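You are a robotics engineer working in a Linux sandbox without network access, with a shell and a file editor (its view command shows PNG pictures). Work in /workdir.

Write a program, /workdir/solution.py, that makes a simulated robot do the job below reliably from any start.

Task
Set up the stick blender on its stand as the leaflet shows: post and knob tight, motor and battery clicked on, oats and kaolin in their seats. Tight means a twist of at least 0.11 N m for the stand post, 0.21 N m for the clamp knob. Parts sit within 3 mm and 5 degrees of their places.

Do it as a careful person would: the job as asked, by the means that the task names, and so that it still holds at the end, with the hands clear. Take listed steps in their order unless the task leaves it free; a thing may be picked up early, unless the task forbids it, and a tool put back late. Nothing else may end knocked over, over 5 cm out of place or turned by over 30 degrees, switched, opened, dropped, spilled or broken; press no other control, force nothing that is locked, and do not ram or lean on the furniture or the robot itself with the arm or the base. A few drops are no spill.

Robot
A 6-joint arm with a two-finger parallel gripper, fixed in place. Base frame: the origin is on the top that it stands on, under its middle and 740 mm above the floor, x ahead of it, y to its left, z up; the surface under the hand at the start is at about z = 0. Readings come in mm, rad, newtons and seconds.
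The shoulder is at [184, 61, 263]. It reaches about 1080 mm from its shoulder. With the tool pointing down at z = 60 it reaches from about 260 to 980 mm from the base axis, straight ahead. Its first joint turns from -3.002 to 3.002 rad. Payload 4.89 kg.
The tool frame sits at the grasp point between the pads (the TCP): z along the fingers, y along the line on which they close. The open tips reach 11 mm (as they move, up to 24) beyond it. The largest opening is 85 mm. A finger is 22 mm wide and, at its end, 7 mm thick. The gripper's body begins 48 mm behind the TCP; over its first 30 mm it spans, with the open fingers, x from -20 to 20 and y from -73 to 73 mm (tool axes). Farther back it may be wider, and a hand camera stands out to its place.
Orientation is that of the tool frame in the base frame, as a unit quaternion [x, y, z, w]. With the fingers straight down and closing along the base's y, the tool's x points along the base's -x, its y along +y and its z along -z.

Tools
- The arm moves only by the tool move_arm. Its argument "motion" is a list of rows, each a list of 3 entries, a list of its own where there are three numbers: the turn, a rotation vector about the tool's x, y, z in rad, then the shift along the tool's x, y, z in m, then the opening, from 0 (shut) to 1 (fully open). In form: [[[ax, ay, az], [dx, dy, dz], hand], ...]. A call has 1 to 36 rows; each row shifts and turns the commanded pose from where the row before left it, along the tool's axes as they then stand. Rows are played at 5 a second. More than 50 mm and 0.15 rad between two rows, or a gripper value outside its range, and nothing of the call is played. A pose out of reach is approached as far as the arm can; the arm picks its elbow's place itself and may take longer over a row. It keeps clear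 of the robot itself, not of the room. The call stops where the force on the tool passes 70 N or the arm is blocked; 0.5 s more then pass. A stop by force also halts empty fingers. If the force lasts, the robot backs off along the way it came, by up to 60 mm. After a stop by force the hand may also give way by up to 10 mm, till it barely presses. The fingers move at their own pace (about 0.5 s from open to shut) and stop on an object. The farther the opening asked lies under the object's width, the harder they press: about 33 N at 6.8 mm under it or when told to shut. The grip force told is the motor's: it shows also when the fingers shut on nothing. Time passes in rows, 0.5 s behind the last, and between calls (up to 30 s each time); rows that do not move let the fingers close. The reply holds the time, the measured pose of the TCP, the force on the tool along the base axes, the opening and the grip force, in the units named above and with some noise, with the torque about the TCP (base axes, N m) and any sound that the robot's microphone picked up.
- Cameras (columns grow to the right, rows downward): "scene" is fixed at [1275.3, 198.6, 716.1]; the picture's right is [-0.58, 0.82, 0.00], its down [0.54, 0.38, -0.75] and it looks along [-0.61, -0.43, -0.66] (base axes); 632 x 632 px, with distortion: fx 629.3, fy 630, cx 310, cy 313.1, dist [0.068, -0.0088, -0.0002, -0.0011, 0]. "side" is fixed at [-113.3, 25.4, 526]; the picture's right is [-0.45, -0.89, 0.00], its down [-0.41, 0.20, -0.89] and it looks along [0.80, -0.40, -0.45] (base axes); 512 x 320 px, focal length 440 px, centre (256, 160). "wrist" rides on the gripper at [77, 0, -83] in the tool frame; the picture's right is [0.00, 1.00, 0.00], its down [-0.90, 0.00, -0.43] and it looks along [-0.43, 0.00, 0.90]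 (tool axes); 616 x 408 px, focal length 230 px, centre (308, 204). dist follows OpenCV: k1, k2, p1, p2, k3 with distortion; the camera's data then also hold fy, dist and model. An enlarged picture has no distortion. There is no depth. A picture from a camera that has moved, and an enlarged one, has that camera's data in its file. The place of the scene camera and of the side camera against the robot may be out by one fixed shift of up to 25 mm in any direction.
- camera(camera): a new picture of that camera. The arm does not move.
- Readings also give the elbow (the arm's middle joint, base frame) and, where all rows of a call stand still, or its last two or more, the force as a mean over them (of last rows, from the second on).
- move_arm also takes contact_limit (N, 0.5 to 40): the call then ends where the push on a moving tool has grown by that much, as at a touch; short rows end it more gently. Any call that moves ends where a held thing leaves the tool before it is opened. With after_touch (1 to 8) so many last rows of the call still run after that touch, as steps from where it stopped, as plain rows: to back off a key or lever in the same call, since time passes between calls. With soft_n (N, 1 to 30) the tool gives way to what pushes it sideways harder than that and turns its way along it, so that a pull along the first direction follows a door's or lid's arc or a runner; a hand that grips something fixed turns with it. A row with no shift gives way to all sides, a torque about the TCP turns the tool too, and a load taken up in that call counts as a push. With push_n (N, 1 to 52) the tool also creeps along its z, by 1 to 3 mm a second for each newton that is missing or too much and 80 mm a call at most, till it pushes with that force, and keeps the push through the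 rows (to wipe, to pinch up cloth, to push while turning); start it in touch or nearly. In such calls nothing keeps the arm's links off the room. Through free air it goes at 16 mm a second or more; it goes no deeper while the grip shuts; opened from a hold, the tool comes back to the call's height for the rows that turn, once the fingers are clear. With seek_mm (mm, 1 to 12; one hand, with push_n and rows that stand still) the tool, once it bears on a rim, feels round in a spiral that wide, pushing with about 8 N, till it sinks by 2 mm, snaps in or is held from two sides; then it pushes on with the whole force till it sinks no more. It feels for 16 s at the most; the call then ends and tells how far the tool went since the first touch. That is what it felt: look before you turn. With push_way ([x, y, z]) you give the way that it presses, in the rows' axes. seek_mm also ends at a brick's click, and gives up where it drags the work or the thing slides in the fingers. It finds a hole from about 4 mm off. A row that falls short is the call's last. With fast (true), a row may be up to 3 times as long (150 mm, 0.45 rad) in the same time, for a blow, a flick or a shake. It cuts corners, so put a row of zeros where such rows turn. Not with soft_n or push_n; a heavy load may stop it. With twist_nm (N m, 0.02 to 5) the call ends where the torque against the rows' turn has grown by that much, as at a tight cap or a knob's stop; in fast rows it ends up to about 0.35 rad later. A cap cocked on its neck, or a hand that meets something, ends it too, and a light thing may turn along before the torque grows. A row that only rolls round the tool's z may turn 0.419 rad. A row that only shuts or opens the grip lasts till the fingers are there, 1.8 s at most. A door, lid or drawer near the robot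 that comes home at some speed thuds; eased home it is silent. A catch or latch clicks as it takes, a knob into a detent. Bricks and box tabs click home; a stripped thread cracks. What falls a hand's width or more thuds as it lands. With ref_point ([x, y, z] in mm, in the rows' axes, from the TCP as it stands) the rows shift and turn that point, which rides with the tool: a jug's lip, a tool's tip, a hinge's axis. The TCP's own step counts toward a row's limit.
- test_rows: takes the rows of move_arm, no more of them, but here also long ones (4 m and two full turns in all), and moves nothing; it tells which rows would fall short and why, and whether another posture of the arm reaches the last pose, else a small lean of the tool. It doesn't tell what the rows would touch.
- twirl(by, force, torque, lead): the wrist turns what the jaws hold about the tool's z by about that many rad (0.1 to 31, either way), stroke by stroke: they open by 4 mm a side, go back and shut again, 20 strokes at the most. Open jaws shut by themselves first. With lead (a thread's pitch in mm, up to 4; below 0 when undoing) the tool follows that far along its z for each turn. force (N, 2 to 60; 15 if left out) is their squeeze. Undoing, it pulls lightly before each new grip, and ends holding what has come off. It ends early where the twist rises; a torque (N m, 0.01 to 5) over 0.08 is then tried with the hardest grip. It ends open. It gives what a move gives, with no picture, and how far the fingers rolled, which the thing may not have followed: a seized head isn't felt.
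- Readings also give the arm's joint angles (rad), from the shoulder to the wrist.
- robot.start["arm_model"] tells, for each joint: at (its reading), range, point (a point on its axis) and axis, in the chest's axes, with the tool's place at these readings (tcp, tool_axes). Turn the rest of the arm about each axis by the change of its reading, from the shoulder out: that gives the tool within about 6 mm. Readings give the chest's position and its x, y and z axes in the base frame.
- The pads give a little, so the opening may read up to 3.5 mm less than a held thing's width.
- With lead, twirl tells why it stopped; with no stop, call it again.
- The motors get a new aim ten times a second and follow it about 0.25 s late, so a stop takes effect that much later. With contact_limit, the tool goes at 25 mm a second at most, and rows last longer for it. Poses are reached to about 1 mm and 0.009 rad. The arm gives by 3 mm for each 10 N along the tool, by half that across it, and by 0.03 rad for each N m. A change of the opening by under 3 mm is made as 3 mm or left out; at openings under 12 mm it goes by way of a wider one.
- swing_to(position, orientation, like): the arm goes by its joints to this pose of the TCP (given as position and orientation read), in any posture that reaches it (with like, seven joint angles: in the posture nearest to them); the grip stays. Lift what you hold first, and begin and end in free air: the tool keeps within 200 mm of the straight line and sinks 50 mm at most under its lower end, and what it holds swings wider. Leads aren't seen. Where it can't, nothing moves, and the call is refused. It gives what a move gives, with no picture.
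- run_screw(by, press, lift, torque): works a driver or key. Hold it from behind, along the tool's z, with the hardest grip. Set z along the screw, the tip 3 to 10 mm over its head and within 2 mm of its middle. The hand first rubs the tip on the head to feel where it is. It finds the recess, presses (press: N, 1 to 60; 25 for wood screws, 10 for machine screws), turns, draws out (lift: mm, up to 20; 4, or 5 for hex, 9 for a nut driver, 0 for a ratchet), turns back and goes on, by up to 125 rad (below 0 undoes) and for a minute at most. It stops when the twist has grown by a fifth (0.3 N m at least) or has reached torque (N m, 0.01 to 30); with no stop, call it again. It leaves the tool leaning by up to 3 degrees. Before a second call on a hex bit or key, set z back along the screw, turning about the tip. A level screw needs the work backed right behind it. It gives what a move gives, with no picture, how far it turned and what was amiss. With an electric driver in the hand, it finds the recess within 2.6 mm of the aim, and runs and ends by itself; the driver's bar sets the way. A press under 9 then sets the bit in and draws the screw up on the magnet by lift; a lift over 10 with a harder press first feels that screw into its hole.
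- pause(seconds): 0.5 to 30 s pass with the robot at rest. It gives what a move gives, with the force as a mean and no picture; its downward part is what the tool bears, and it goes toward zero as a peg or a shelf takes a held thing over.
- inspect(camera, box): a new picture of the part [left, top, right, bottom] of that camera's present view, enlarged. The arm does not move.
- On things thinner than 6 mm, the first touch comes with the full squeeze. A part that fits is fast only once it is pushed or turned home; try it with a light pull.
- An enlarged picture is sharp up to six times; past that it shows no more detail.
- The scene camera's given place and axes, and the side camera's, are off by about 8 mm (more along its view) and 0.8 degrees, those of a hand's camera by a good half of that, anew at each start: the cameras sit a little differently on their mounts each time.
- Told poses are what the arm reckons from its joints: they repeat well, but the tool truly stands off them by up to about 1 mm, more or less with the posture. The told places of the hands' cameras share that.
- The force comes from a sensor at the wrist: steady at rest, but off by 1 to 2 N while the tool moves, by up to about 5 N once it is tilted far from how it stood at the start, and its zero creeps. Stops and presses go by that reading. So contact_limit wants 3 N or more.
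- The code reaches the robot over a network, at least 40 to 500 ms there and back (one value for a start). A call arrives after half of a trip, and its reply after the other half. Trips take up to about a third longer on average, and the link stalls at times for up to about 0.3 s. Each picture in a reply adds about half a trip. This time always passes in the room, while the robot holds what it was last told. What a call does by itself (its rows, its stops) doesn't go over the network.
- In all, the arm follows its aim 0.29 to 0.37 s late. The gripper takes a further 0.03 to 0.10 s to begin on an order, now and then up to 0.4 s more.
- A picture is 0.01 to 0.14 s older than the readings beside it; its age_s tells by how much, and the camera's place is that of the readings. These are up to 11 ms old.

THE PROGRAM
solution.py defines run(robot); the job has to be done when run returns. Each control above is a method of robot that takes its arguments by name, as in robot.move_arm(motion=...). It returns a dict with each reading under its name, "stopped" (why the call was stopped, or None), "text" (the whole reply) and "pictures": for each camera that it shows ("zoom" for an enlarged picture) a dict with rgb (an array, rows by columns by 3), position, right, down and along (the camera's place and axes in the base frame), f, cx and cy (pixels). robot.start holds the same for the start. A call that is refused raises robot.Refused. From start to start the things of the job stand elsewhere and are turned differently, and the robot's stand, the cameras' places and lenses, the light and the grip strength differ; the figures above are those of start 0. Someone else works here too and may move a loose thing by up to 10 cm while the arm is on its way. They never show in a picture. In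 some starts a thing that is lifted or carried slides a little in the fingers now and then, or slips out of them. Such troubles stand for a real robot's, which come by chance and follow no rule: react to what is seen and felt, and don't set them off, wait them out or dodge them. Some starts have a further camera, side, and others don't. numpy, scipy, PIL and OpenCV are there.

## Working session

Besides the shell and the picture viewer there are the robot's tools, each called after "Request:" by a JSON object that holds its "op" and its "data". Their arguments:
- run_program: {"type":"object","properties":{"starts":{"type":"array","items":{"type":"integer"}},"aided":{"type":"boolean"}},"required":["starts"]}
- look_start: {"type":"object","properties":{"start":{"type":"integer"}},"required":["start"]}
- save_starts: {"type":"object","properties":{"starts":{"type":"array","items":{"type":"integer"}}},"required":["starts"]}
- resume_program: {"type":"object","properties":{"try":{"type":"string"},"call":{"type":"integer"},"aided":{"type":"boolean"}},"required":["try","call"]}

Start 0 reads:
time_s: 0.0
position: [384.9, -356.6, 344.3]
orientation: [-0.001, 1.0, 0.0, 0.0]
force: [0.0, 0.0, 0.0]
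torque: [0.0, 0.0, 0.0]
grip_width: 85.1
gripper_force: 0.0
joint angles: [-1.114, -0.037, 0.0, 1.869, 1.833, 1.571, -1.114]
elbow: [59.0, 17.2, 688.0]
chest position: [0.0, 0.1, 263.0]
chest axes: [[1.0, 0.0, 0.0], [0.0, 1.0, 0.0], [0.0, 0.0, 1.0]]
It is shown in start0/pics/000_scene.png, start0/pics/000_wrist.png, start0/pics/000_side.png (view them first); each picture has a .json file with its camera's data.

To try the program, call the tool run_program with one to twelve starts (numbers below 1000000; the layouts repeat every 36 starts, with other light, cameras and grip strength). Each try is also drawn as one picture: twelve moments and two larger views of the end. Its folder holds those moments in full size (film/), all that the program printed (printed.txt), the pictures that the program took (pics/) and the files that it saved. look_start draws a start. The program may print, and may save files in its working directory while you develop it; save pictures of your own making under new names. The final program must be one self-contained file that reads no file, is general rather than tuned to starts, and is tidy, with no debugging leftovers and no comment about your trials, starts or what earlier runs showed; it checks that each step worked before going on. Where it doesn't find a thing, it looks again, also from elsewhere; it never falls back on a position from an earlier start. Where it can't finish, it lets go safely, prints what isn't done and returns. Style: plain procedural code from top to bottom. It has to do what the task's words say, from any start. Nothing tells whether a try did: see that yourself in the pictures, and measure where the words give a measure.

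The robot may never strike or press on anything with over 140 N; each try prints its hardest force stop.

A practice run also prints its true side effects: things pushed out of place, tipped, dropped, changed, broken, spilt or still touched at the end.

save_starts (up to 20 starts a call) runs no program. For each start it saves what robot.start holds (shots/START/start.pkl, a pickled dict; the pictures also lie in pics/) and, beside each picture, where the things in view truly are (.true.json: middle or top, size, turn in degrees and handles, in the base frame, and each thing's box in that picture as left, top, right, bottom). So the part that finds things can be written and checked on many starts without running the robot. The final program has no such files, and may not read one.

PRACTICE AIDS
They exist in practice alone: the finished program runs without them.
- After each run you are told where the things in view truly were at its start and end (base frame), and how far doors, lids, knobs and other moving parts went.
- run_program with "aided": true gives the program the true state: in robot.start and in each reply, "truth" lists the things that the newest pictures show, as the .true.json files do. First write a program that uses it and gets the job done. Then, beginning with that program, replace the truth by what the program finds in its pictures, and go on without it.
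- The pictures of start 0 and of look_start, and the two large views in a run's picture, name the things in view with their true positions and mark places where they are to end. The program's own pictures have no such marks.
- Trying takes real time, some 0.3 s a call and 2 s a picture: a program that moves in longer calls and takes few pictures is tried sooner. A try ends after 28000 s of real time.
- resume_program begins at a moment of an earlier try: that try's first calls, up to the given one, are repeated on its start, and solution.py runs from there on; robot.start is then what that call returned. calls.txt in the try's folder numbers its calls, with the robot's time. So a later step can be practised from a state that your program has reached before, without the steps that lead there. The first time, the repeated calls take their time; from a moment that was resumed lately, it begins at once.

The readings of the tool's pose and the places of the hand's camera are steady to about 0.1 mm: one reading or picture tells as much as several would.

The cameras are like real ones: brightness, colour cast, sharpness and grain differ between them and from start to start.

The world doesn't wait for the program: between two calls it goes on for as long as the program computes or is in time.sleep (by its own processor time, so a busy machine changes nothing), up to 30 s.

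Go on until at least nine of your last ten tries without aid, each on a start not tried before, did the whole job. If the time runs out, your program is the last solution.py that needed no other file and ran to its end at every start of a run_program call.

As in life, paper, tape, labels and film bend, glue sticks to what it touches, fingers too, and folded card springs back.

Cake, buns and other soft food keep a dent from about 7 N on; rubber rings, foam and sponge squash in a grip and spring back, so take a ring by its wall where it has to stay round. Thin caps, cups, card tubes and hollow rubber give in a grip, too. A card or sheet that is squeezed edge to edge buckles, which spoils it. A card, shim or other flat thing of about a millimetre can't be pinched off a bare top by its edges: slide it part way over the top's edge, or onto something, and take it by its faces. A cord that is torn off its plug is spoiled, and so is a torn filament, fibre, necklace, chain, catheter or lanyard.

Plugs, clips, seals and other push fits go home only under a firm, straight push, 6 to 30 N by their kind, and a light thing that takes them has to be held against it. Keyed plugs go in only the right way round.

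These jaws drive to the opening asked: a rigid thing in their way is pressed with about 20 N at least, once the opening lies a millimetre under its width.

```bash
cd /workdir; ls -laR . | head -50; for f in start0/pics/*.json; do echo $f; cat $f; echo; done; nproc; free -g; python3 -c "import cv2, scipy, numpy, sys; print(cv2.__version__, scipy.__version__, numpy.__version__, sys.version)"
```

```text
.:
total 16
drwxr-xr-x  4 agent agent 4096 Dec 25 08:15 .
drwxr-xr-x 22 root  root  4096 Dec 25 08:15 ..
drwxr-xr-x  2 agent agent 4096 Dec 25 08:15 pics
drwxr-xr-x  3 agent agent 4096 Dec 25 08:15 start0

./pics:
total 8
drwxr-xr-x 2 agent agent 4096 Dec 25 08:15 .
drwxr-xr-x 4 agent agent 4096 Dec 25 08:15 ..

./start0:
total 12
drwxr-xr-x 3 agent agent 4096 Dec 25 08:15 .
drwxr-xr-x 4 agent agent 4096 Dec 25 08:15 ..
drwxr-xr-x 2 agent agent 4096 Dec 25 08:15 pics

./start0/pics:
total 1200
drwxr-xr-x 2 agent agent   4096 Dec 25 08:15 .
drwxr-xr-x 3 agent agent   4096 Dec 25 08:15 ..
-rw-r--r-- 1 agent agent    275 Jan  1  1970 000_scene.json
-rw-r--r-- 1 agent agent 580453 Jan  1  1970 000_scene.png
-rw-r--r-- 1 agent agent    192 Jan  1  1970 000_side.json
-rw-r--r-- 1 agent agent 281658 Jan  1  1970 000_side.png
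-rw-r--r-- 1 agent agent    193 Jan  1  1970 000_wrist.json
-rw-r--r-- 1 agent agent 340792 Jan  1  1970 000_wrist.png
start0/pics/000_scene.json
{"position": [1275.3, 198.6, 716.1], "right": [-0.5777, 0.8163, 0.0], "down": [0.5414, 0.3832, -0.7484], "along": [-0.6109, -0.4323, -0.6633], "f": 629.3, "cx": 310.0, "cy": 313.1, "fy": 630.0, "dist": [0.068, -0.0088, -0.0002, -0.0011, 0], "model": "radial", "age_s": 0.105}
start0/pics/000_side.json
{"position": [-113.3, 25.4, 526.0], "right": [-0.4471, -0.8945, 0.0], "down": [-0.4061, 0.203, -0.891], "along": [0.797, -0.3983, -0.454], "f": 439.6, "cx": 256.0, "cy": 160.0, "age_s": 0.076}
start0/pics/000_wrist.json
{"position": [307.9, -355.4, 426.5], "right": [-0.0005, 1.0, -0.0013], "down": [0.9025, 0.001, 0.4308], "along": [0.4308, -0.001, -0.9025], "f": 230.1, "cx": 308.0, "cy": 204.0, "age_s": 0.101}
2
               total        used        free      shared  buff/cache   available
Mem:               3           0           3           0           0           3
Swap:              0           0           0
4.12.0 1.16.1 2.3.5 3.13.15 (main, Aug  5 2026, 12:25:43) [GCC 15.3.0]
```

View /workdir/start0/pics/000_scene.png

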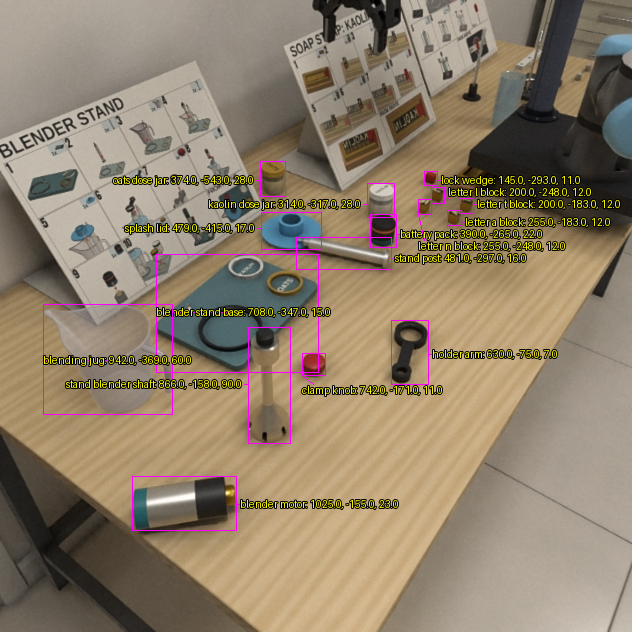

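View /workdir/start0/pics/000_wrist.png

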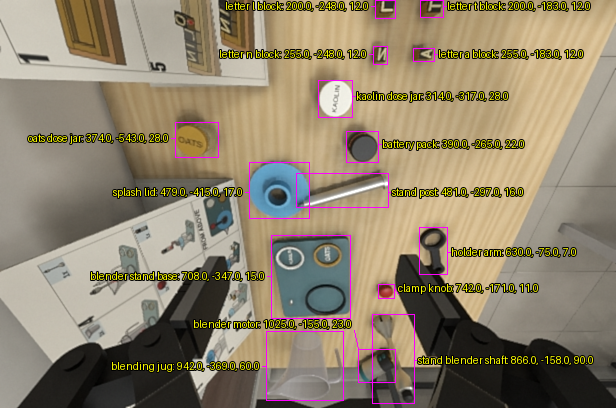

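View /workdir/start0/pics/000_side.png

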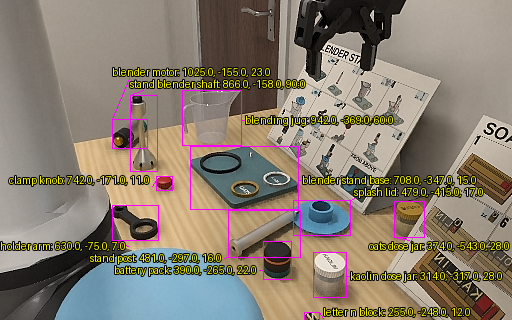

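Request:
{"op": "save_starts", "data": {"starts": [0,1,2,3,4,5,6,7,8,9,10,11,12,13,14,15,16,17,18,19]}}

```text
shots/0: start.pkl, pics/000_scene.true.json, pics/000_wrist.true.json, pics/000_side.true.json
shots/1: start.pkl, pics/000_scene.true.json, pics/000_wrist.true.json, pics/000_side.true.json
shots/2: start.pkl, pics/000_scene.true.json, pics/000_wrist.true.json, pics/000_side.true.json
shots/3: start.pkl, pics/000_scene.true.json, pics/000_wrist.true.json, pics/000_side.true.json
shots/4: start.pkl, pics/000_scene.true.json, pics/000_wrist.true.json, pics/000_side.true.json
shots/5: start.pkl, pics/000_scene.true.json, pics/000_wrist.true.json, pics/000_side.true.json
shots/6: start.pkl, pics/000_scene.true.json, pics/000_wrist.true.json, pics/000_side.true.json
shots/7: start.pkl, pics/000_scene.true.json, pics/000_wrist.true.json, pics/000_side.true.json
shots/8: start.pkl, pics/000_scene.true.json, pics/000_wrist.true.json, pics/000_side.true.json
shots/9: start.pkl, pics/000_scene.true.json, pics/000_wrist.true.json, pics/000_side.true.json
shots/10: start.pkl, pics/000_scene.true.json, pics/000_wrist.true.json, pics/000_side.true.json
shots/11: start.pkl, pics/000_scene.true.json, pics/000_wrist.true.json, pics/000_side.true.json
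shots/12: start.pkl, pics/000_scene.true.json, pics/000_wrist.true.json, pics/000_side.true.json
shots/13: start.pkl, pics/000_scene.true.json, pics/000_wrist.true.json, pics/000_side.true.json
shots/14: start.pkl, pics/000_scene.true.json, pics/000_wrist.true.json, pics/000_side.true.json
shots/15: start.pkl, pics/000_scene.true.json, pics/000_wrist.true.json, pics/000_side.true.json
shots/16: start.pkl, pics/000_scene.true.json, pics/000_wrist.true.json, pics/000_side.true.json
shots/17: start.pkl, pics/000_scene.true.json, pics/000_wrist.true.json, pics/000_side.true.json
shots/18: start.pkl, pics/000_scene.true.json, pics/000_wrist.true.json, pics/000_side.true.json
shots/19: start.pkl, pics/000_scene.true.json, pics/000_wrist.true.json, pics/000_side.true.json
```

```bash
cd /workdir; cat > solution.py <<'EOF'
import numpy as np, cv2
def run(robot):
    print(robot.start.keys())
    print({k:v for k,v in robot.start.items() if k!='pictures'})
    for i,b in enumerate([[0,60,280,340],[0,90,140,230],[100,60,240,200],[30,190,170,330],[140,150,280,290]]):
        r=robot.inspect(camera='scene', box=b)
        print(r['text'], {k:v for k,v in r['pictures']['zoom'].items() if k!='rgb'}, r['pictures']['zoom']['rgb'].shape)
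    r=robot.inspect(camera='side', box=[260,35,440,215])
    r=robot.inspect(camera='wrist', box=[0,170,250,408])
EOF
```

```text
(no output)
```

Request:
{"op": "run_program", "data": {"starts": [0], "aided": true}}

```text
start 0: the program ran to its end; ended at 4 s after 7 calls; force stops 0; side effects: none; picture: runs/002_start0/film.png
truly, at the start (base frame, mm): blender stand base middle [708.0, -347.0, 15.0], turned -176.0 degrees; blending jug middle [942.0, -369.0, 60.0], turned 103.0 degrees; stand blender shaft middle [866.0, -158.0, 90.0], turned 146.0 degrees; splash lid middle [479.0, -415.0, 17.0], turned 180.0 degrees; holder arm middle [630.0, -75.0, 7.0], turned -70.0 degrees; oats dose jar middle [374.0, -543.0, 28.0], turned 74.0 degrees; kaolin dose jar middle [314.0, -317.0, 28.0], turned 174.0 degrees; stand post middle [481.0, -297.0, 16.0], turned 18.0 degrees; clamp knob middle [742.0, -171.0, 11.0], turned -163.0 degrees; blender motor middle [1025.0, -155.0, 23.0], turned 136.0 degrees; battery pack middle [390.0, -265.0, 22.0], turned -178.0 degrees; letter n block middle [255.0, -248.0, 12.0], turned -90.0 degrees; letter l block middle [200.0, -248.0, 12.0], turned 0.0 degrees; letter a block middle [255.0, -183.0, 12.0], turned 180.0 degrees; lock wedge middle [145.0, -293.0, 11.0], turned 180.0 degrees; letter t block middle [200.0, -183.0, 12.0], turned 180.0 degrees
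truly, at the end (base frame, mm): blender stand base middle [708.0, -347.0, 15.0], turned -176.0 degrees; blending jug middle [942.0, -369.0, 60.0], turned 103.0 degrees; stand blender shaft middle [866.0, -158.0, 90.0], turned 146.0 degrees; splash lid middle [479.0, -415.0, 17.0], turned 180.0 degrees; holder arm middle [630.0, -75.0, 7.0], turned -70.0 degrees; oats dose jar middle [374.0, -543.0, 28.0], turned 74.0 degrees; kaolin dose jar middle [314.0, -317.0, 28.0], turned 174.0 degrees; stand post middle [481.0, -297.0, 16.0], turned 18.0 degrees; clamp knob middle [742.0, -171.0, 11.0], turned -163.0 degrees; blender motor middle [1025.0, -155.0, 23.0], turned 136.0 degrees; battery pack middle [390.0, -265.0, 22.0], turned -178.0 degrees; letter n block middle [255.0, -248.0, 12.0], turned -90.0 degrees; letter l block middle [200.0, -248.0, 12.0], turned 0.0 degrees; letter a block middle [255.0, -183.0, 12.0], turned 180.0 degrees; lock wedge middle [145.0, -293.0, 11.0], turned 180.0 degrees; letter t block middle [200.0, -183.0, 12.0], turned 180.0 degrees
{'name': 'lock wedge', 'centre': [145.0, -293.0, 11.0], 'size': [14.0, 20.0, 21.0], 'yaw': 180.0, 'tilt': 0, 'foot_top_z': [0.0, 21.0]}, {'name': 'letter t block', 'centre': [200.0, -183.0, 12.0], 'size': [14.0, 20.0, 24.0], 'yaw': 180.0, 'tilt': 0, 'foot_top_z': [0.0, 25.0]}], 'arm_model': {'at': [-1.11282, -0.03613, 0.0, 1.86872, 1.83312, 1.57149, -1.11422], 'range': [[-2.96706, 2.96706], [-1.65806, 1.95477], [0.0, 0.0], [0.03491, 2.86234], [-1.15192, 4.76475], [-2.96706, 2.96706], [-3.05433, 3.05433]], 'point': [[60.0, 0.0, 0.0], [183.8, 61.0, 0.0], [183.8, 61.0, 0.0], [59.5, 16.9, 424.8], [226.9, -322.8, 323.3], [340.8, -266.6, 323.3], [385.0, -356.4, 223.4]], 'axis': [[0.0, 0.0, 1.0], [0.897, 0.4421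, 0.0], [0.0, 0.0, 0.0], [0.897, 0.4421, 0.0], [-0.897, -0.4421, 0.0], [-0.4421, 0.897, -0.0005], [-0.0004, -0.0008, -1.0]], 'slides': [False, False, False, False, False, False, False], 'tcp': [384.9, -356.5, 81.3], 'tool_axes': [[-1.0, -0.0013, 0.0004], [-0.0013, 1.0, -0.0008], [-0.0004, -0.0008, -1.0]]}}
2.28 times; it has an f, cx and cy of its own {'position': array([1275.3,  198.6,  716.1]), 'right': array([-0.5777,  0.8163,  0.    ]), 'down': array([ 0.5414,  0.3832, -0.7484]), 'along': array([-0.6109, -0.4323, -0.6633]), 'f': 1436.0, 'cx': 697.4, 'cy': 570.5, 'age_s': 0.077} (632, 632, 3)
4.57 times; it has an f, cx and cy of its own {'position': array([1275.3,  198.6,  716.1]), 'right': array([-0.5777,  0.8163,  0.    ]), 'down': array([ 0.5414,  0.3832, -0.7484]), 'along': array([-0.6109, -0.4323, -0.6633]), 'f': 2874.6, 'cx': 1394.0, 'cy': 1004.3, 'age_s': 0.085} (632, 632, 3)
4.56 times; it has an f, cx and cy of its own {'position': array([1275.3,  198.6,  716.1]), 'right': array([-0.5777,  0.8163,  0.    ]), 'down': array([ 0.5414,  0.3832, -0.7484]), 'along': array([-0.6109, -0.4323, -0.6633]), 'f': 2867.9, 'cx': 946.8, 'cy': 1140.1, 'age_s': 0.106} (632, 632, 3)
4.55 times; it has an f, cx and cy of its own {'position': array([1275.3,  198.6,  716.1]), 'right': array([-0.5777,  0.8163,  0.    ]), 'down': array([ 0.5414,  0.3832, -0.7484]), 'along': array([-0.6109, -0.4323, -0.6633]), 'f': 2861.2, 'cx': 1259.7, 'cy': 555.5, 'age_s': 0.097} (632, 632, 3)
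4.54 times; it has an f, cx and cy of its own {'position': array([1275.3,  198.6,  716.1]), 'right': array([-0.5777,  0.8163,  0.    ]), 'down': array([ 0.5414,  0.3832, -0.7484]), 'along': array([-0.6109, -0.4323, -0.6633]), 'f': 2856.3, 'cx': 767.1, 'cy': 735.8, 'age_s': 0.091} (632, 632, 3)
```

```bash
cd /workdir; ls -R runs | head -60; cat shots/0/pics/000_scene.true.json; echo; head -c 3000 runs/002_start0/printed.txt; cat runs/002_start0/calls.txt
```

```text
runs:
002_start0

runs/002_start0:
calls.txt
film
film.png
pics
printed.txt
solution.py

runs/002_start0/film:
00_0s.png
01_0s.png
02_0s.png
03_0s.png
04_0s.png
05_0s.png
06_4s.png
07_4s.png
08_4s.png
09_4s.png
10_4s.png
11_4s.png

runs/002_start0/pics:
000_scene.json
000_scene.png
000_side.json
000_side.png
000_wrist.json
000_wrist.png
001_zoom.json
001_zoom.png
002_zoom.json
002_zoom.png
003_zoom.json
003_zoom.png
004_zoom.json
004_zoom.png
005_zoom.json
005_zoom.png
006_zoom.json
006_zoom.png
007_zoom.json
007_zoom.png
{"time_s": 0.0, "things": [{"name": "blender stand base", "centre": [708.0, -347.0, 15.0], "size": [235.0, 170.0, 29.0], "yaw": -176.0, "tilt": 0, "foot_top_z": [0.0, 29.0], "box": [156, 254, 318, 372]}, {"name": "blending jug", "centre": [942.0, -369.0, 60.0], "size": [193.0, 107.0, 120.0], "yaw": 103.0, "tilt": 0, "foot_top_z": [0.0, 120.0], "handles": [[922.0, -281.0, 80.0]], "box": [43, 304, 172, 414]}, {"name": "stand blender shaft", "centre": [866.0, -158.0, 90.0], "size": [56.0, 56.0, 180.0], "yaw": 146.0, "tilt": 0, "foot_top_z": [0.0, 180.0], "box": [248, 327, 290, 443]}, {"name": "splash lid", "centre": [479.0, -415.0, 17.0], "size": [116.0, 116.0, 34.0], "yaw": 180.0, "tilt": 0, "foot_top_z": [0.0, 34.0], "box": [261, 212, 321, 249]}, {"name": "holder arm", "centre": [630.0, -75.0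, 7.0], "size": [52.0, 126.0, 14.0], "yaw": -70.0, "tilt": 0, "foot_top_z": [0.0, 14.0], "box": [391, 320, 428, 384]}, {"name": "oats dose jar", "centre": [374.0, -543.0, 28.0], "size": [48.0, 48.0, 55.0], "yaw": 74.0, "tilt": 0, "foot_top_z": [0.0, 55.0], "box": [260, 161, 285, 196]}, {"name": "kaolin dose jar", "centre": [314.0, -317.0, 28.0], "size": [48.0, 48.0, 55.0], "yaw": 174.0, "tilt": 0, "foot_top_z": [0.0, 55.0], "box": [367, 183, 394, 217]}, {"name": "stand post", "centre": [481.0, -297.0, 16.0], "size": [32.0, 32.0, 176.0], "yaw": 18.0, "tilt": 90, "foot_top_z": [-4.0, 36.0], "box": [296, 237, 391, 269]}, {"name": "clamp knob", "centre": [742.0, -171.0, 11.0], "size": [33.0, 33.0, 21.0], "yaw": -163.0, "tilt": 0, "foot_top_z": [0.0, 21.0], "box": [302, 353, 325, 375]}, {"name": "blender motor", "centre": [1025.0, -155.0, 23.0], "size": [46.0, 46.0, 116.0], "yaw": 136.0, "tilt": 90, "foot_top_z": [0.0, 46.0], "box": [132, 476, 236, 530]}, {"name": "battery pack", "centre": [390.0, -265.0, 22.0], "size": [46.0, 46.0, 44.0], "yaw": -178.0, "tilt": 0, "foot_top_z": [0.0, 44.0], "box": [370, 214, 396, 247]}, {"name": "letter n block", "centre": [255.0, -248.0, 12.0], "size": [14.0, 20.0, 24.0], "yaw": -90.0, "tilt": 0, "foot_top_z": [0.0, 25.0], "box": [418, 199, 431, 214]}, {"name": "letter l block", "centre": [200.0, -248.0, 12.0], "size": [14.0, 20.0, 24.0], "yaw": 0.0, "tilt": 0, "foot_top_z": [0.0, 25.0], "box": [431, 187, 444, 203]}, {"name": "letter a block", "centre": [255.0, -183.0, 12.0], "size": [14.0, 20.0, 24.0], "yaw": 180.0, "tilt": 0, "foot_top_z": [0.0, 25.0], "box": [447, 210, 461, 225]}, {"name": "lock wedge", "centre": [145.0, -293.0, 11.0], "size": [14.0, 20.0, 21.0], "yaw": 180.0, "tilt": 0, "foot_top_z": [0.0, 21.0], "box": [424, 171, 437,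 185]}, {"name": "letter t block", "centre": [200.0, -183.0, 12.0], "size": [14.0, 20.0, 24.0], "yaw": 180.0, "tilt": 0, "foot_top_z": [0.0, 25.0], "box": [459, 198, 473, 213]}]}
dict_keys(['stopped', 'text', 'time_s', 'position', 'orientation', 'force', 'torque', 'grip_width', 'gripper_force', 'joint angles', 'elbow', 'chest position', 'chest axes', 'truth', 'pictures', 'arm_model'])
{'stopped': None, 'text': 'time_s: 0.0\nposition: [384.9, -356.6, 344.3]\norientation: [-0.001, 1.0, 0.0, 0.0]\nforce: [0.0, 0.0, 0.0]\ntorque: [0.0, 0.0, 0.0]\ngrip_width: 85.1\ngripper_force: 0.0\njoint angles: [-1.114, -0.037, 0.0, 1.869, 1.833, 1.571, -1.114]\nelbow: [59.0, 17.2, 688.0]\nchest position: [0.0, 0.1, 263.0]\nchest axes: [[1.0, 0.0, 0.0], [0.0, 1.0, 0.0], [0.0, 0.0, 1.0]]', 'time_s': 0.0, 'position': [384.9, -356.6, 344.3], 'orientation': [-0.001, 1.0, 0.0, 0.0], 'force': [0.0, 0.0, 0.0], 'torque': [0.0, 0.0, 0.0], 'grip_width': 85.1, 'gripper_force': 0.0, 'joint angles': [-1.114, -0.037, 0.0, 1.869, 1.833, 1.571, -1.114], 'elbow': [59.0, 17.2, 688.0], 'chest position': [0.0, 0.1, 263.0], 'chest axes': [[1.0, 0.0, 0.0], [0.0, 1.0, 0.0], [0.0, 0.0, 1.0]], 'truth': [{'name': 'blender stand base', 'centre': [708.0, -347.0, 15.0], 'size': [235.0, 170.0, 29.0], 'yaw': -176.0, 'tilt': 0, 'foot_top_z': [0.0, 29.0]}, {'name': 'blending jug', 'centre': [942.0, -369.0, 60.0], 'size': [193.0, 107.0, 120.0], 'yaw': 103.0, 'tilt': 0, 'foot_top_z': [0.0, 120.0], 'handles': [[922.0, -281.0, 80.0]]}, {'name': 'stand blender shaft', 'centre': [866.0, -158.0, 90.0], 'size': [56.0, 56.0, 180.0], 'yaw': 146.0, 'tilt': 0, 'foot_top_z': [0.0, 180.0]}, {'name': 'splash lid', 'centre': [479.0, -415.0, 17.0], 'size': [116.0, 116.0, 34.0], 'yaw': 180.0, 'tilt': 0, 'foot_top_z': [0.0, 34.0]}, {'name':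 'holder arm', 'centre': [630.0, -75.0, 7.0], 'size': [52.0, 126.0, 14.0], 'yaw': -70.0, 'tilt': 0, 'foot_top_z': [0.0, 14.0]}, {'name': 'oats dose jar', 'centre': [374.0, -543.0, 28.0], 'size': [48.0, 48.0, 55.0], 'yaw': 74.0, 'tilt': 0, 'foot_top_z': [0.0, 55.0]}, {'name': 'kaolin dose jar', 'centre': [314.0, -317.0, 28.0], 'size': [48.0, 48.0, 55.0], 'yaw': 174.0, 'tilt': 0, 'foot_top_z': [0.0, 55.0]}, {'name': 'stand post', 'centre': [481.0, -297.0, 16.0], 'size': [32.0, 32.0, 176.0], 'yaw': 18.0, 'tilt': 90, 'foot_top_z': [-4.0, 36.0]}, {'name': 'clamp knob', 'centre': [742.0, -171.0, 11.0], 'size': [33.0, 33.0, 21.0], 'yaw': -163.0, 'tilt': 0, 'foot_top_z': [0.0, 21.0]}, {'name': 'blender motor', 'centre': [1025.0, -155.0, 23.0], 'size': [46.0, 46.0, 116.0], 'yaw': 136.0, 'tilt': 90, 'foot_top_z': [0.0, 46.0]}, {'name': 'battery pack', 'centre': [390.0, -265.0, 22.0], 'size': [46.0, 46.0, 44.0], 'yaw': -178.0, 'tilt': 0, 'foot_top_z': [0.0, 44.0]}, {'name': 'letter n block', 'centre': [255.0, -248.0, 12.0], 'size': [14.0, 20.0, 24.0], 'yaw': -90.0, 'tilt': 0, 'foot_top_z': [0.0, 25.0]}, {'name': 'letter l block', 'centre': [200.0, -248.0, 12.0], 'size': [14.0, 20.0, 24.0], 'yaw': 0.0, 'tilt': 0, 'foot_top_z': [0.0, 25.0]}, {'name': 'letter a block', 'centre': [255.0, -183.0, 12.0], 'size': [14.0, 20.0, 24.0], 'yaw': 180.0, 'tilt': 0, 'foot_top_z': [1 0.2 s inspect
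2 0.8 s inspect
3 1.4 s inspect
4 2.0 s inspect
5 2.5 s inspect
6 3.0 s inspect
7 3.6 s inspect
```

Request:
{"op": "save_starts", "data": {"starts": [20,21,22,23]}}

```text
shots/20: start.pkl, pics/000_scene.true.json, pics/000_wrist.true.json, pics/000_side.true.json
shots/21: start.pkl, pics/000_scene.true.json, pics/000_wrist.true.json, pics/000_side.true.json
shots/22: start.pkl, pics/000_scene.true.json, pics/000_wrist.true.json, pics/000_side.true.json
shots/23: start.pkl, pics/000_scene.true.json, pics/000_wrist.true.json, pics/000_side.true.json
```

View /workdir/runs/002_start0/pics/001_zoom.png

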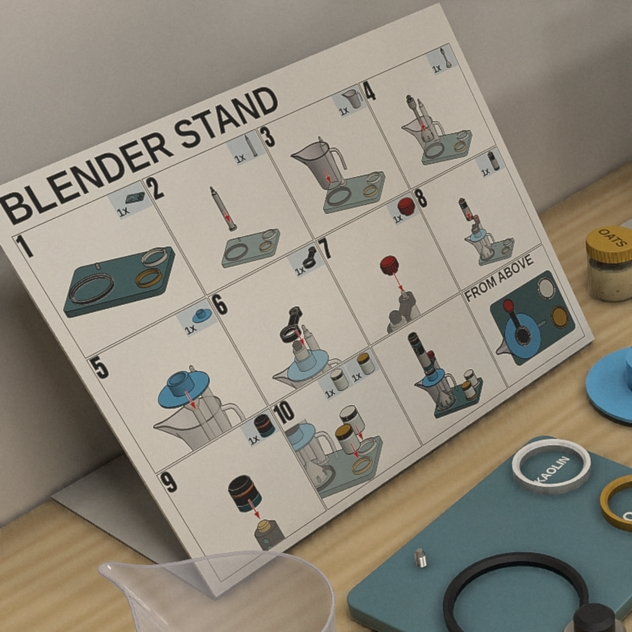

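View /workdir/runs/002_start0/pics/002_zoom.png

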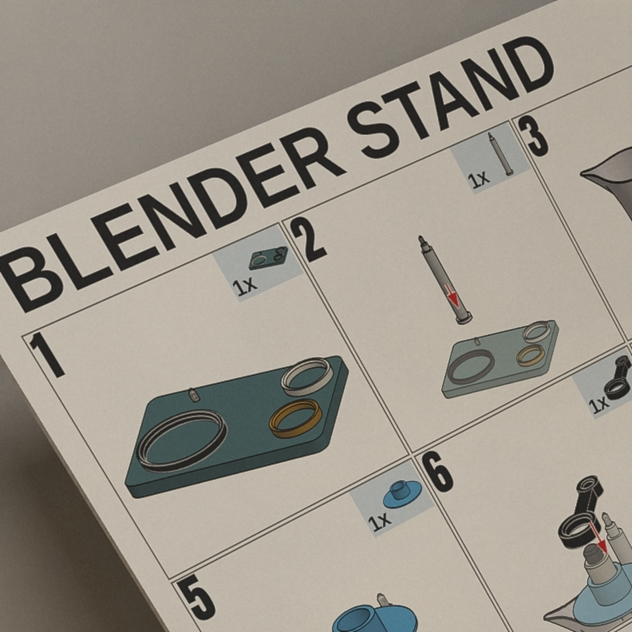

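View /workdir/runs/002_start0/pics/003_zoom.png

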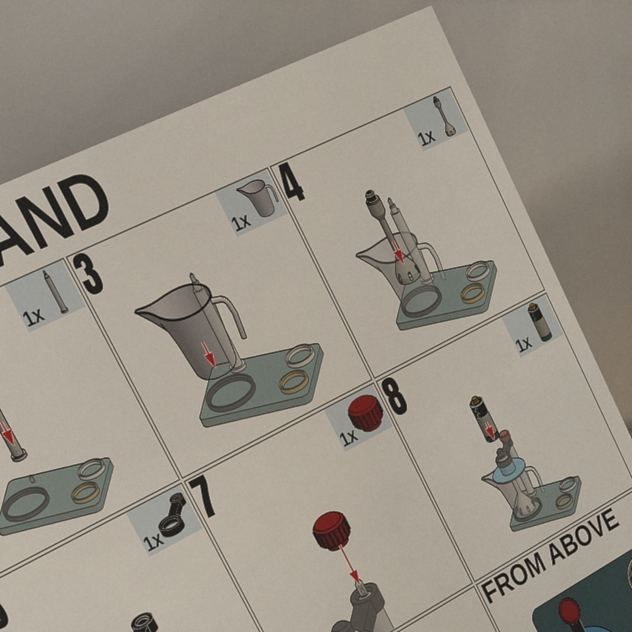

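View /workdir/runs/002_start0/pics/004_zoom.png

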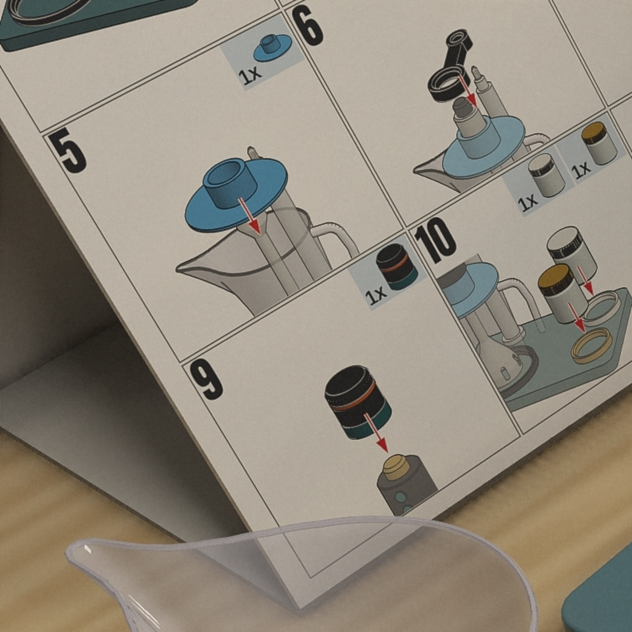

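View /workdir/runs/002_start0/pics/005_zoom.png

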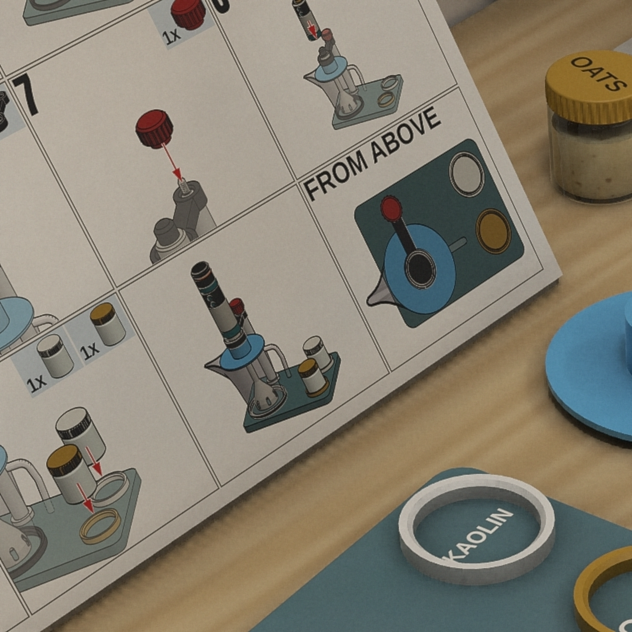

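```bash
cd /workdir; ls shots/1 shots/1/pics; cat > /tmp/m.py <<'EOF'
import pickle, numpy as np, cv2, json
for g in range(2):
    ims=[]
    for s in range(g*12,g*12+12):
        d=pickle.load(open(f'shots/{s}/start.pkl','rb'))
        im=d['pictures']['scene']['rgb'][:,:,::-1].copy()
        cv2.putText(im,str(s),(10,30),0,1,(0,0,255),2)
        ims.append(cv2.resize(im,(500,500),interpolation=cv2.INTER_AREA))
    cv2.imwrite(f'/tmp/m{g}.png',np.vstack([np.hstack(ims[i*4:i*4+4]) for i in range(3)]))
for s in range(24):
    d=pickle.load(open(f'shots/{s}/start.pkl','rb'))
    print(s,d['position'],d['orientation'],d['joint angles'],list(d['pictures']), d['pictures']['scene']['position'], d['pictures']['scene']['rgb'].shape, d['pictures']['wrist']['rgb'].shape,d['pictures']['wrist']['f'])
    th={}
    for c in d['pictures']:
        for t in json.load(open(f'shots/{s}/pics/000_{c}.true.json'))['things']: th[t['name']]=t
    if s<6:
      for n,t in th.items(): print('   ',n,t['centre'],t['size'],t['yaw'],t['tilt'],t['foot_top_z'])
EOF
python3 /tmp/m.py
```

```text
shots/1:
pics
start.pkl

shots/1/pics:
000_scene.json
000_scene.png
000_scene.true.json
000_side.json
000_side.png
000_side.true.json
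000_wrist.json
000_wrist.png
000_wrist.true.json
0 [384.9, -356.6, 344.3] [-0.001, 1.0, 0.0, 0.0] [-1.114, -0.037, 0.0, 1.869, 1.833, 1.571, -1.114] ['scene', 'wrist', 'side'] [1275.3  198.6  716.1] (632, 632, 3) (408, 616, 3) 230.1
    blender stand base [708.0, -347.0, 15.0] [235.0, 170.0, 29.0] -176.0 0 [0.0, 29.0]
    blending jug [942.0, -369.0, 60.0] [193.0, 107.0, 120.0] 103.0 0 [0.0, 120.0]
    stand blender shaft [866.0, -158.0, 90.0] [56.0, 56.0, 180.0] 146.0 0 [0.0, 180.0]
    splash lid [479.0, -415.0, 17.0] [116.0, 116.0, 34.0] 180.0 0 [0.0, 34.0]
    holder arm [630.0, -75.0, 7.0] [52.0, 126.0, 14.0] -70.0 0 [0.0, 14.0]
    oats dose jar [374.0, -543.0, 28.0] [48.0, 48.0, 55.0] 74.0 0 [0.0, 55.0]
    kaolin dose jar [314.0, -317.0, 28.0] [48.0, 48.0, 55.0] 174.0 0 [0.0, 55.0]
    stand post [481.0, -297.0, 16.0] [32.0, 32.0, 176.0] 18.0 90 [-4.0, 36.0]
    clamp knob [742.0, -171.0, 11.0] [33.0, 33.0, 21.0] -163.0 0 [0.0, 21.0]
    blender motor [1025.0, -155.0, 23.0] [46.0, 46.0, 116.0] 136.0 90 [0.0, 46.0]
    battery pack [390.0, -265.0, 22.0] [46.0, 46.0, 44.0] -178.0 0 [0.0, 44.0]
    letter n block [255.0, -248.0, 12.0] [14.0, 20.0, 24.0] -90.0 0 [0.0, 25.0]
    letter l block [200.0, -248.0, 12.0] [14.0, 20.0, 24.0] 0.0 0 [0.0, 25.0]
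    letter a block [255.0, -183.0, 12.0] [14.0, 20.0, 24.0] 180.0 0 [0.0, 25.0]
    lock wedge [145.0, -293.0, 11.0] [14.0, 20.0, 21.0] 180.0 0 [0.0, 21.0]
    letter t block [200.0, -183.0, 12.0] [14.0, 20.0, 24.0] 180.0 0 [0.0, 25.0]
1 [449.9, -63.1, 264.1] [-0.003, 1.0, -0.001, 0.002] [-0.506, -0.188, 0.0, 2.222, 2.037, 1.571, -0.513] ['scene', 'wrist', 'side'] [1397.4  111.1  628.7] (632, 632, 3) (408, 616, 3) 230.1
    blender stand base [805.0, -249.0, 15.0] [235.0, 170.0, 29.0] 95.0 0 [0.0, 29.0]
    blending jug [1025.0, -381.0, 60.0] [193.0, 107.0, 120.0] -83.0 0 [0.0, 120.0]
    stand blender shaft [950.0, -218.0, 90.0] [56.0, 56.0, 180.0] 180.0 0 [0.0, 180.0]
    splash lid [551.0, -420.0, 17.0] [116.0, 116.0, 34.0] 175.0 0 [0.0, 34.0]
    holder arm [617.0, -92.0, 7.0] [52.0, 126.0, 14.0] -93.0 0 [0.0, 14.0]
    oats dose jar [466.0, -188.0, 28.0] [48.0, 48.0, 55.0] -130.0 0 [0.0, 55.0]
    kaolin dose jar [367.0, -296.0, 28.0] [48.0, 48.0, 55.0] 111.0 0 [0.0, 55.0]
    stand post [522.0, -310.0, 13.0] [32.0, 32.0, 176.0] -30.0 92 [-6.0, 32.0]
    clamp knob [360.0, -170.0, 11.0] [33.0, 33.0, 21.0] 138.0 0 [0.0, 21.0]
    blender motor [961.0, -147.0, 23.0] [46.0, 46.0, 116.0] 168.0 90 [0.0, 46.0]
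    battery pack [647.0, -304.0, 22.0] [46.0, 46.0, 44.0] -13.0 0 [0.0, 44.0]
    letter a block [305.0, -183.0, 12.0] [14.0, 20.0, 24.0] 180.0 0 [0.0, 25.0]
    letter t block [250.0, -183.0, 12.0] [14.0, 20.0, 24.0] 180.0 0 [0.0, 25.0]
    letter n block [305.0, -248.0, 12.0] [14.0, 20.0, 24.0] -90.0 0 [0.0, 25.0]
    letter l block [250.0, -248.0, 12.0] [14.0, 20.0, 24.0] 0.0 0 [0.0, 25.0]
    lock wedge [195.0, -293.0, 11.0] [14.0, 20.0, 21.0] 180.0 0 [0.0, 21.0]
2 [381.6, -251.9, 243.8] [0.001, 1.0, 0.0, 0.0] [-0.998, -0.122, 0.0, 2.225, 2.101, 1.571, -0.997] ['scene', 'wrist', 'side'] [1502.9  182.7  953.2] (632, 632, 3) (408, 616, 3) 230.1
    blender stand base [600.0, -336.0, 15.0] [235.0, 170.0, 29.0] 177.0 0 [0.0, 29.0]
    blending jug [850.0, -335.0, 60.0] [193.0, 107.0, 120.0] 168.0 0 [0.0, 120.0]
    stand blender shaft [686.0, -104.0, 90.0] [56.0, 56.0, 180.0] 143.0 0 [0.0, 180.0]
    splash lid [377.0, -411.0, 17.0] [116.0, 116.0, 34.0] 178.0 0 [0.0, 34.0]
    holder arm [348.0, -221.0, 7.0] [52.0, 126.0, 14.0] 95.0 0 [0.0, 14.0]
    oats dose jar [164.0, -363.0, 28.0] [48.0, 48.0, 55.0] 73.0 0 [0.0, 55.0]
    kaolin dose jar [536.0, -78.0, 28.0] [48.0, 48.0, 55.0] 101.0 0 [0.0, 55.0]
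    stand post [374.0, -144.0, 13.0] [32.0, 32.0, 176.0] 154.0 92 [-6.0, 32.0]
    clamp knob [565.0, -184.0, 11.0] [33.0, 33.0, 21.0] -49.0 0 [0.0, 21.0]
    blender motor [922.0, -86.0, 23.0] [46.0, 46.0, 116.0] 30.0 90 [0.0, 46.0]
    battery pack [379.0, -302.0, 22.0] [46.0, 46.0, 44.0] 59.0 0 [0.0, 44.0]
    letter n block [155.0, -248.0, 12.0] [14.0, 20.0, 24.0] -90.0 0 [0.0, 25.0]
    letter a block [155.0, -183.0, 12.0] [14.0, 20.0, 24.0] 180.0 0 [0.0, 25.0]
    letter l block [100.0, -248.0, 12.0] [14.0, 20.0, 24.0] 0.0 0 [0.0, 25.0]
    letter t block [100.0, -183.0, 12.0] [14.0, 20.0, 24.0] 180.0 0 [0.0, 25.0]
    lock wedge [45.0, -293.0, 11.0] [14.0, 20.0, 21.0] 180.0 0 [0.0, 21.0]
3 [239.2, -435.1, 272.7] [0.0, 1.0, 0.001, 0.0] [-1.47, 0.0, 0.0, 2.028, 2.026, 1.571, -1.47] ['scene', 'wrist', 'side'] [1375.8  -22.9  684.2] (632, 632, 3) (408, 616, 3) 230.1
    blender stand base [700.0, -349.0, 15.0] [235.0, 170.0, 29.0] 174.0 0 [0.0, 29.0]
    blending jug [950.0, -357.0, 60.0] [193.0, 107.0, 120.0] -142.0 0 [0.0, 120.0]
    stand blender shaft [916.0, -179.0, 90.0] [56.0, 56.0, 180.0] 161.0 0 [0.0, 180.0]
    splash lid [474.0, -407.0, 17.0] [116.0, 116.0, 34.0] 178.0 0 [0.0, 34.0]
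    holder arm [464.0, -294.0, 7.0] [52.0, 126.0, 14.0] 101.0 0 [0.0, 14.0]
    oats dose jar [357.0, -471.0, 28.0] [48.0, 48.0, 55.0] 24.0 0 [0.0, 55.0]
    kaolin dose jar [319.0, -260.0, 28.0] [48.0, 48.0, 55.0] -102.0 0 [0.0, 55.0]
    stand post [561.0, -203.0, 13.0] [32.0, 32.0, 176.0] -169.0 92 [-6.0, 32.0]
    clamp knob [791.0, -135.0, 11.0] [33.0, 33.0, 21.0] 60.0 0 [0.0, 21.0]
    blender motor [929.0, -56.0, 23.0] [46.0, 46.0, 116.0] -3.0 90 [0.0, 46.0]
    battery pack [700.0, -159.0, 22.0] [46.0, 46.0, 44.0] -91.0 0 [0.0, 44.0]
    soap stamp leaflet [85.0, -517.0, 133.0] [420.0, 193.0, 265.0] 180.0 0 [0.0, 265.0]
    lock wedge [145.0, -293.0, 11.0] [14.0, 20.0, 21.0] 180.0 0 [0.0, 21.0]
    letter n block [255.0, -248.0, 12.0] [14.0, 20.0, 24.0] -90.0 0 [0.0, 25.0]
    letter l block [200.0, -248.0, 12.0] [14.0, 20.0, 24.0] 0.0 0 [0.0, 25.0]
    letter a block [255.0, -183.0, 12.0] [14.0, 20.0, 24.0] 180.0 0 [0.0, 25.0]
4 [460.5, -86.5, 312.4] [-0.002, 1.0, -0.001, 0.0] [-0.545, -0.199, 0.0, 2.094, 1.897, 1.573, -0.548] ['scene', 'wrist', 'side'] [1196.5  386.3  666.1] (632, 632, 3) (408, 616, 3) 230.1
    blender stand base [633.0, -282.0, 15.0] [235.0, 170.0, 29.0] -93.0 0 [0.0, 29.0]
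    blending jug [859.0, -326.0, 60.0] [193.0, 107.0, 120.0] -164.0 0 [0.0, 120.0]
    stand blender shaft [807.0, -128.0, 90.0] [56.0, 56.0, 180.0] -157.0 0 [0.0, 180.0]
    splash lid [417.0, -412.0, 17.0] [116.0, 116.0, 34.0] -178.0 0 [0.0, 34.0]
    holder arm [454.0, -304.0, 7.0] [52.0, 126.0, 14.0] 94.0 0 [0.0, 14.0]
    oats dose jar [280.0, -288.0, 28.0] [48.0, 48.0, 55.0] 37.0 0 [0.0, 55.0]
    kaolin dose jar [452.0, -225.0, 28.0] [48.0, 48.0, 55.0] 162.0 0 [0.0, 55.0]
    stand post [304.0, -464.0, 13.0] [32.0, 32.0, 176.0] 145.0 92 [-12.0, 38.0]
    clamp knob [523.0, -106.0, 11.0] [33.0, 33.0, 21.0] -22.0 0 [0.0, 21.0]
    blender motor [947.0, -76.0, 23.0] [46.0, 46.0, 116.0] -151.0 90 [0.0, 46.0]
    battery pack [385.0, 3.0, 22.0] [46.0, 46.0, 44.0] -75.0 0 [0.0, 44.0]
    letter a block [205.0, -183.0, 12.0] [14.0, 20.0, 24.0] 180.0 0 [0.0, 25.0]
    letter n block [205.0, -248.0, 12.0] [14.0, 20.0, 24.0] -90.0 0 [0.0, 25.0]
    letter t block [150.0, -183.0, 12.0] [14.0, 20.0, 24.0] 180.0 0 [0.0, 25.0]
5 [507.6, -197.5, 317.2] [0.0, 1.0, 0.0, 0.0] [-0.693, 0.0, 0.0, 1.904, 1.906, 1.571, -0.693] ['scene', 'wrist', 'side'] [1339.9  163.6  671.8] (632, 632, 3) (408, 616, 3) 230.1
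    blender stand base [733.0, -187.0, 15.0] [235.0, 170.0, 29.0] 104.0 0 [0.0, 29.0]
    blending jug [968.0, -269.0, 60.0] [193.0, 107.0, 120.0] -66.0 0 [0.0, 120.0]
    stand blender shaft [903.0, -53.0, 90.0] [56.0, 56.0, 180.0] 157.0 0 [0.0, 180.0]
    splash lid [530.0, -363.0, 17.0] [116.0, 116.0, 34.0] 180.0 0 [0.0, 34.0]
    holder arm [483.0, -76.0, 7.0] [52.0, 126.0, 14.0] 61.0 0 [0.0, 14.0]
    oats dose jar [428.0, -365.0, 28.0] [48.0, 48.0, 55.0] -98.0 0 [0.0, 55.0]
    kaolin dose jar [461.0, -229.0, 28.0] [48.0, 48.0, 55.0] 163.0 0 [0.0, 55.0]
    stand post [712.0, -393.0, 13.0] [32.0, 32.0, 176.0] -159.0 92 [-6.0, 32.0]
    clamp knob [557.0, -266.0, 11.0] [33.0, 33.0, 21.0] -149.0 0 [0.0, 21.0]
    blender motor [1018.0, -55.0, 23.0] [46.0, 46.0, 116.0] -158.0 90 [0.0, 46.0]
    battery pack [369.0, -194.0, 22.0] [46.0, 46.0, 44.0] -80.0 0 [0.0, 44.0]
    letter n block [305.0, -198.0, 12.0] [14.0, 20.0, 24.0] -90.0 0 [0.0, 25.0]
    letter a block [305.0, -133.0, 12.0] [14.0, 20.0, 24.0] 180.0 0 [0.0, 25.0]
    letter l block [250.0, -198.0, 12.0] [14.0, 20.0, 24.0] 0.0 0 [0.0, 25.0]
    letter t block [250.0, -133.0, 12.0] [14.0, 20.0, 24.0] 180.0 0 [0.0, 25.0]
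    lock wedge [195.0, -243.0, 11.0] [14.0, 20.0, 21.0] 180.0 0 [0.0, 21.0]
6 [612.5, -137.1, 348.6] [-0.001, 1.0, 0.0, 0.0] [-0.48, 0.169, 0.0, 1.635, 1.805, 1.571, -0.482] ['scene', 'wrist', 'side'] [1366.6   25.6  836. ] (632, 632, 3) (408, 616, 3) 230.1
7 [429.4, 72.5, 285.6] [0.0, 1.0, 0.0, -0.001] [-0.169, -0.265, 0.0, 2.217, 1.948, 1.571, -0.171] ['scene', 'wrist', 'side'] [306.6  47.  906.6] (632, 632, 3) (408, 616, 3) 230.1
8 [574.1, 227.8, 303.0] [-0.001, 1.0, 0.0, 0.0] [0.176, 0.187, 0.0, 1.738, 1.925, 1.571, 0.175] ['scene', 'wrist', 'side'] [1373.3  231.7  785.4] (632, 632, 3) (408, 616, 3) 230.1
9 [421.9, -258.9, 347.1] [0.0, 1.0, 0.0, -0.001] [-0.927, -0.131, 0.0, 1.948, 1.815, 1.571, -0.927] ['scene', 'wrist', 'side'] [1121.6  157.   797.8] (632, 632, 3) (408, 616, 3) 230.1
10 [288.3, -521.4, 276.9] [0.0, 1.0, 0.001, 0.0] [-1.396, 0.225, 0.0, 1.761, 1.984, 1.571, -1.395] ['scene', 'wrist', 'side'] [1271.5  138.9  632.9] (632, 632, 3) (408, 616, 3) 230.1
11 [574.7, 191.2, 330.9] [0.0, 1.0, 0.0, 0.0] [0.11, 0.134, 0.0, 1.724, 1.857, 1.571, 0.11] ['scene', 'wrist', 'side'] [-56.2  16.3 646. ] (632, 632, 3) (408, 616, 3) 230.1
12 [414.7, 146.9, 292.4] [0.0, 1.0, 0.0, 0.0] [0.037, -0.253, 0.0, 2.189, 1.936, 1.571, 0.035] ['scene', 'wrist', 'side'] [1655.   440.5 1387.2] (632, 632, 3) (408, 616, 3) 230.1
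13 [370.5, -391.8, 242.7] [-0.001, 1.0, -0.001, 0.0] [-1.171, 0.106, 0.0, 2.002, 2.11, 1.573, -1.173] ['scene', 'wrist', 'side'] [1041.2  236.9  843.7] (632, 632, 3) (408, 616, 3) 230.1
14 [414.4, -356.1, 346.8] [-0.001, 1.0, 0.0, 0.0] [-1.058, 0.012, 0.0, 1.815, 1.827, 1.571, -1.059] ['scene', 'wrist', 'side'] [1642.4  311.8  967.8] (632, 632, 3) (408, 616, 3) 230.1
15 [-2.0, -502.6, 249.0] [0.0, 1.0, -0.001, 0.0] [-1.962, 0.112, 0.0, 1.977, 2.091, 1.569, -1.962] ['scene', 'wrist', 'side'] [1039.6 -709.9  661.9] (632, 632, 3) (408, 616, 3) 230.1
16 [494.9, -6.0, 268.1] [0.0, 1.0, -0.001, 0.0] [-0.326, -0.086, 0.0, 2.124, 2.039, 1.573, -0.326] ['scene', 'wrist', 'side'] [1731.4  284.1  829.5] (632, 632, 3) (408, 616, 3) 230.1
17 [553.3, 151.8, 329.7] [0.001, 1.0, 0.001, 0.001] [0.035, 0.056, 0.0, 1.815, 1.873, 1.569, 0.037] ['scene', 'wrist', 'side'] [1407.7   49.3  955.2] (632, 632, 3) (408, 616, 3) 230.1
18 [285.6, -355.0, 296.3] [0.0, 1.0, 0.0, 0.0] [-1.328, -0.155, 0.0, 2.103, 1.95, 1.571, -1.328] ['scene', 'wrist', 'side'] [1373.2  455.   932.2] (632, 632, 3) (408, 616, 3) 230.1
19 [345.8, -491.8, 269.1] [0.0, 1.0, -0.001, -0.001] [-1.281, 0.23, 0.0, 1.777, 2.007, 1.573, -1.281] ['scene', 'wrist', 'side'] [1230.7   17.6  746.8] (632, 632, 3) (408, 616, 3) 230.1
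20 [397.4, 174.2, 334.5] [0.0, 1.0, 0.0, 0.001] [0.117, -0.3, 0.0, 2.11, 1.81, 1.571, 0.117] ['scene', 'wrist', 'side'] [1421.5  212.   626.5] (632, 632, 3) (408, 616, 3) 230.1
21 [358.2, -301.7, 302.2] [0.0, 1.0, 0.0, 0.0] [-1.112, -0.152, 0.0, 2.084, 1.934, 1.571, -1.112] ['scene', 'wrist', 'side'] [1312.8  482.5 1024.1] (632, 632, 3) (408, 616, 3) 230.1
22 [617.4, 168.7, 328.0] [0.0, 1.0, 0.0, 0.0] [0.061, 0.215, 0.0, 1.637, 1.85, 1.571, 0.061] ['scene', 'wrist', 'side'] [1166.6   32.7  894.4] (632, 632, 3) (408, 616, 3) 230.1
23 [596.6, 162.4, 255.7] [0.0, 1.0, 0.0, 0.0] [0.052, 0.227, 0.0, 1.819, 2.046, 1.571, 0.052] ['scene', 'wrist', 'side'] [1297.5  225.   602.5] (632, 632, 3) (408, 616, 3) 230.1
```

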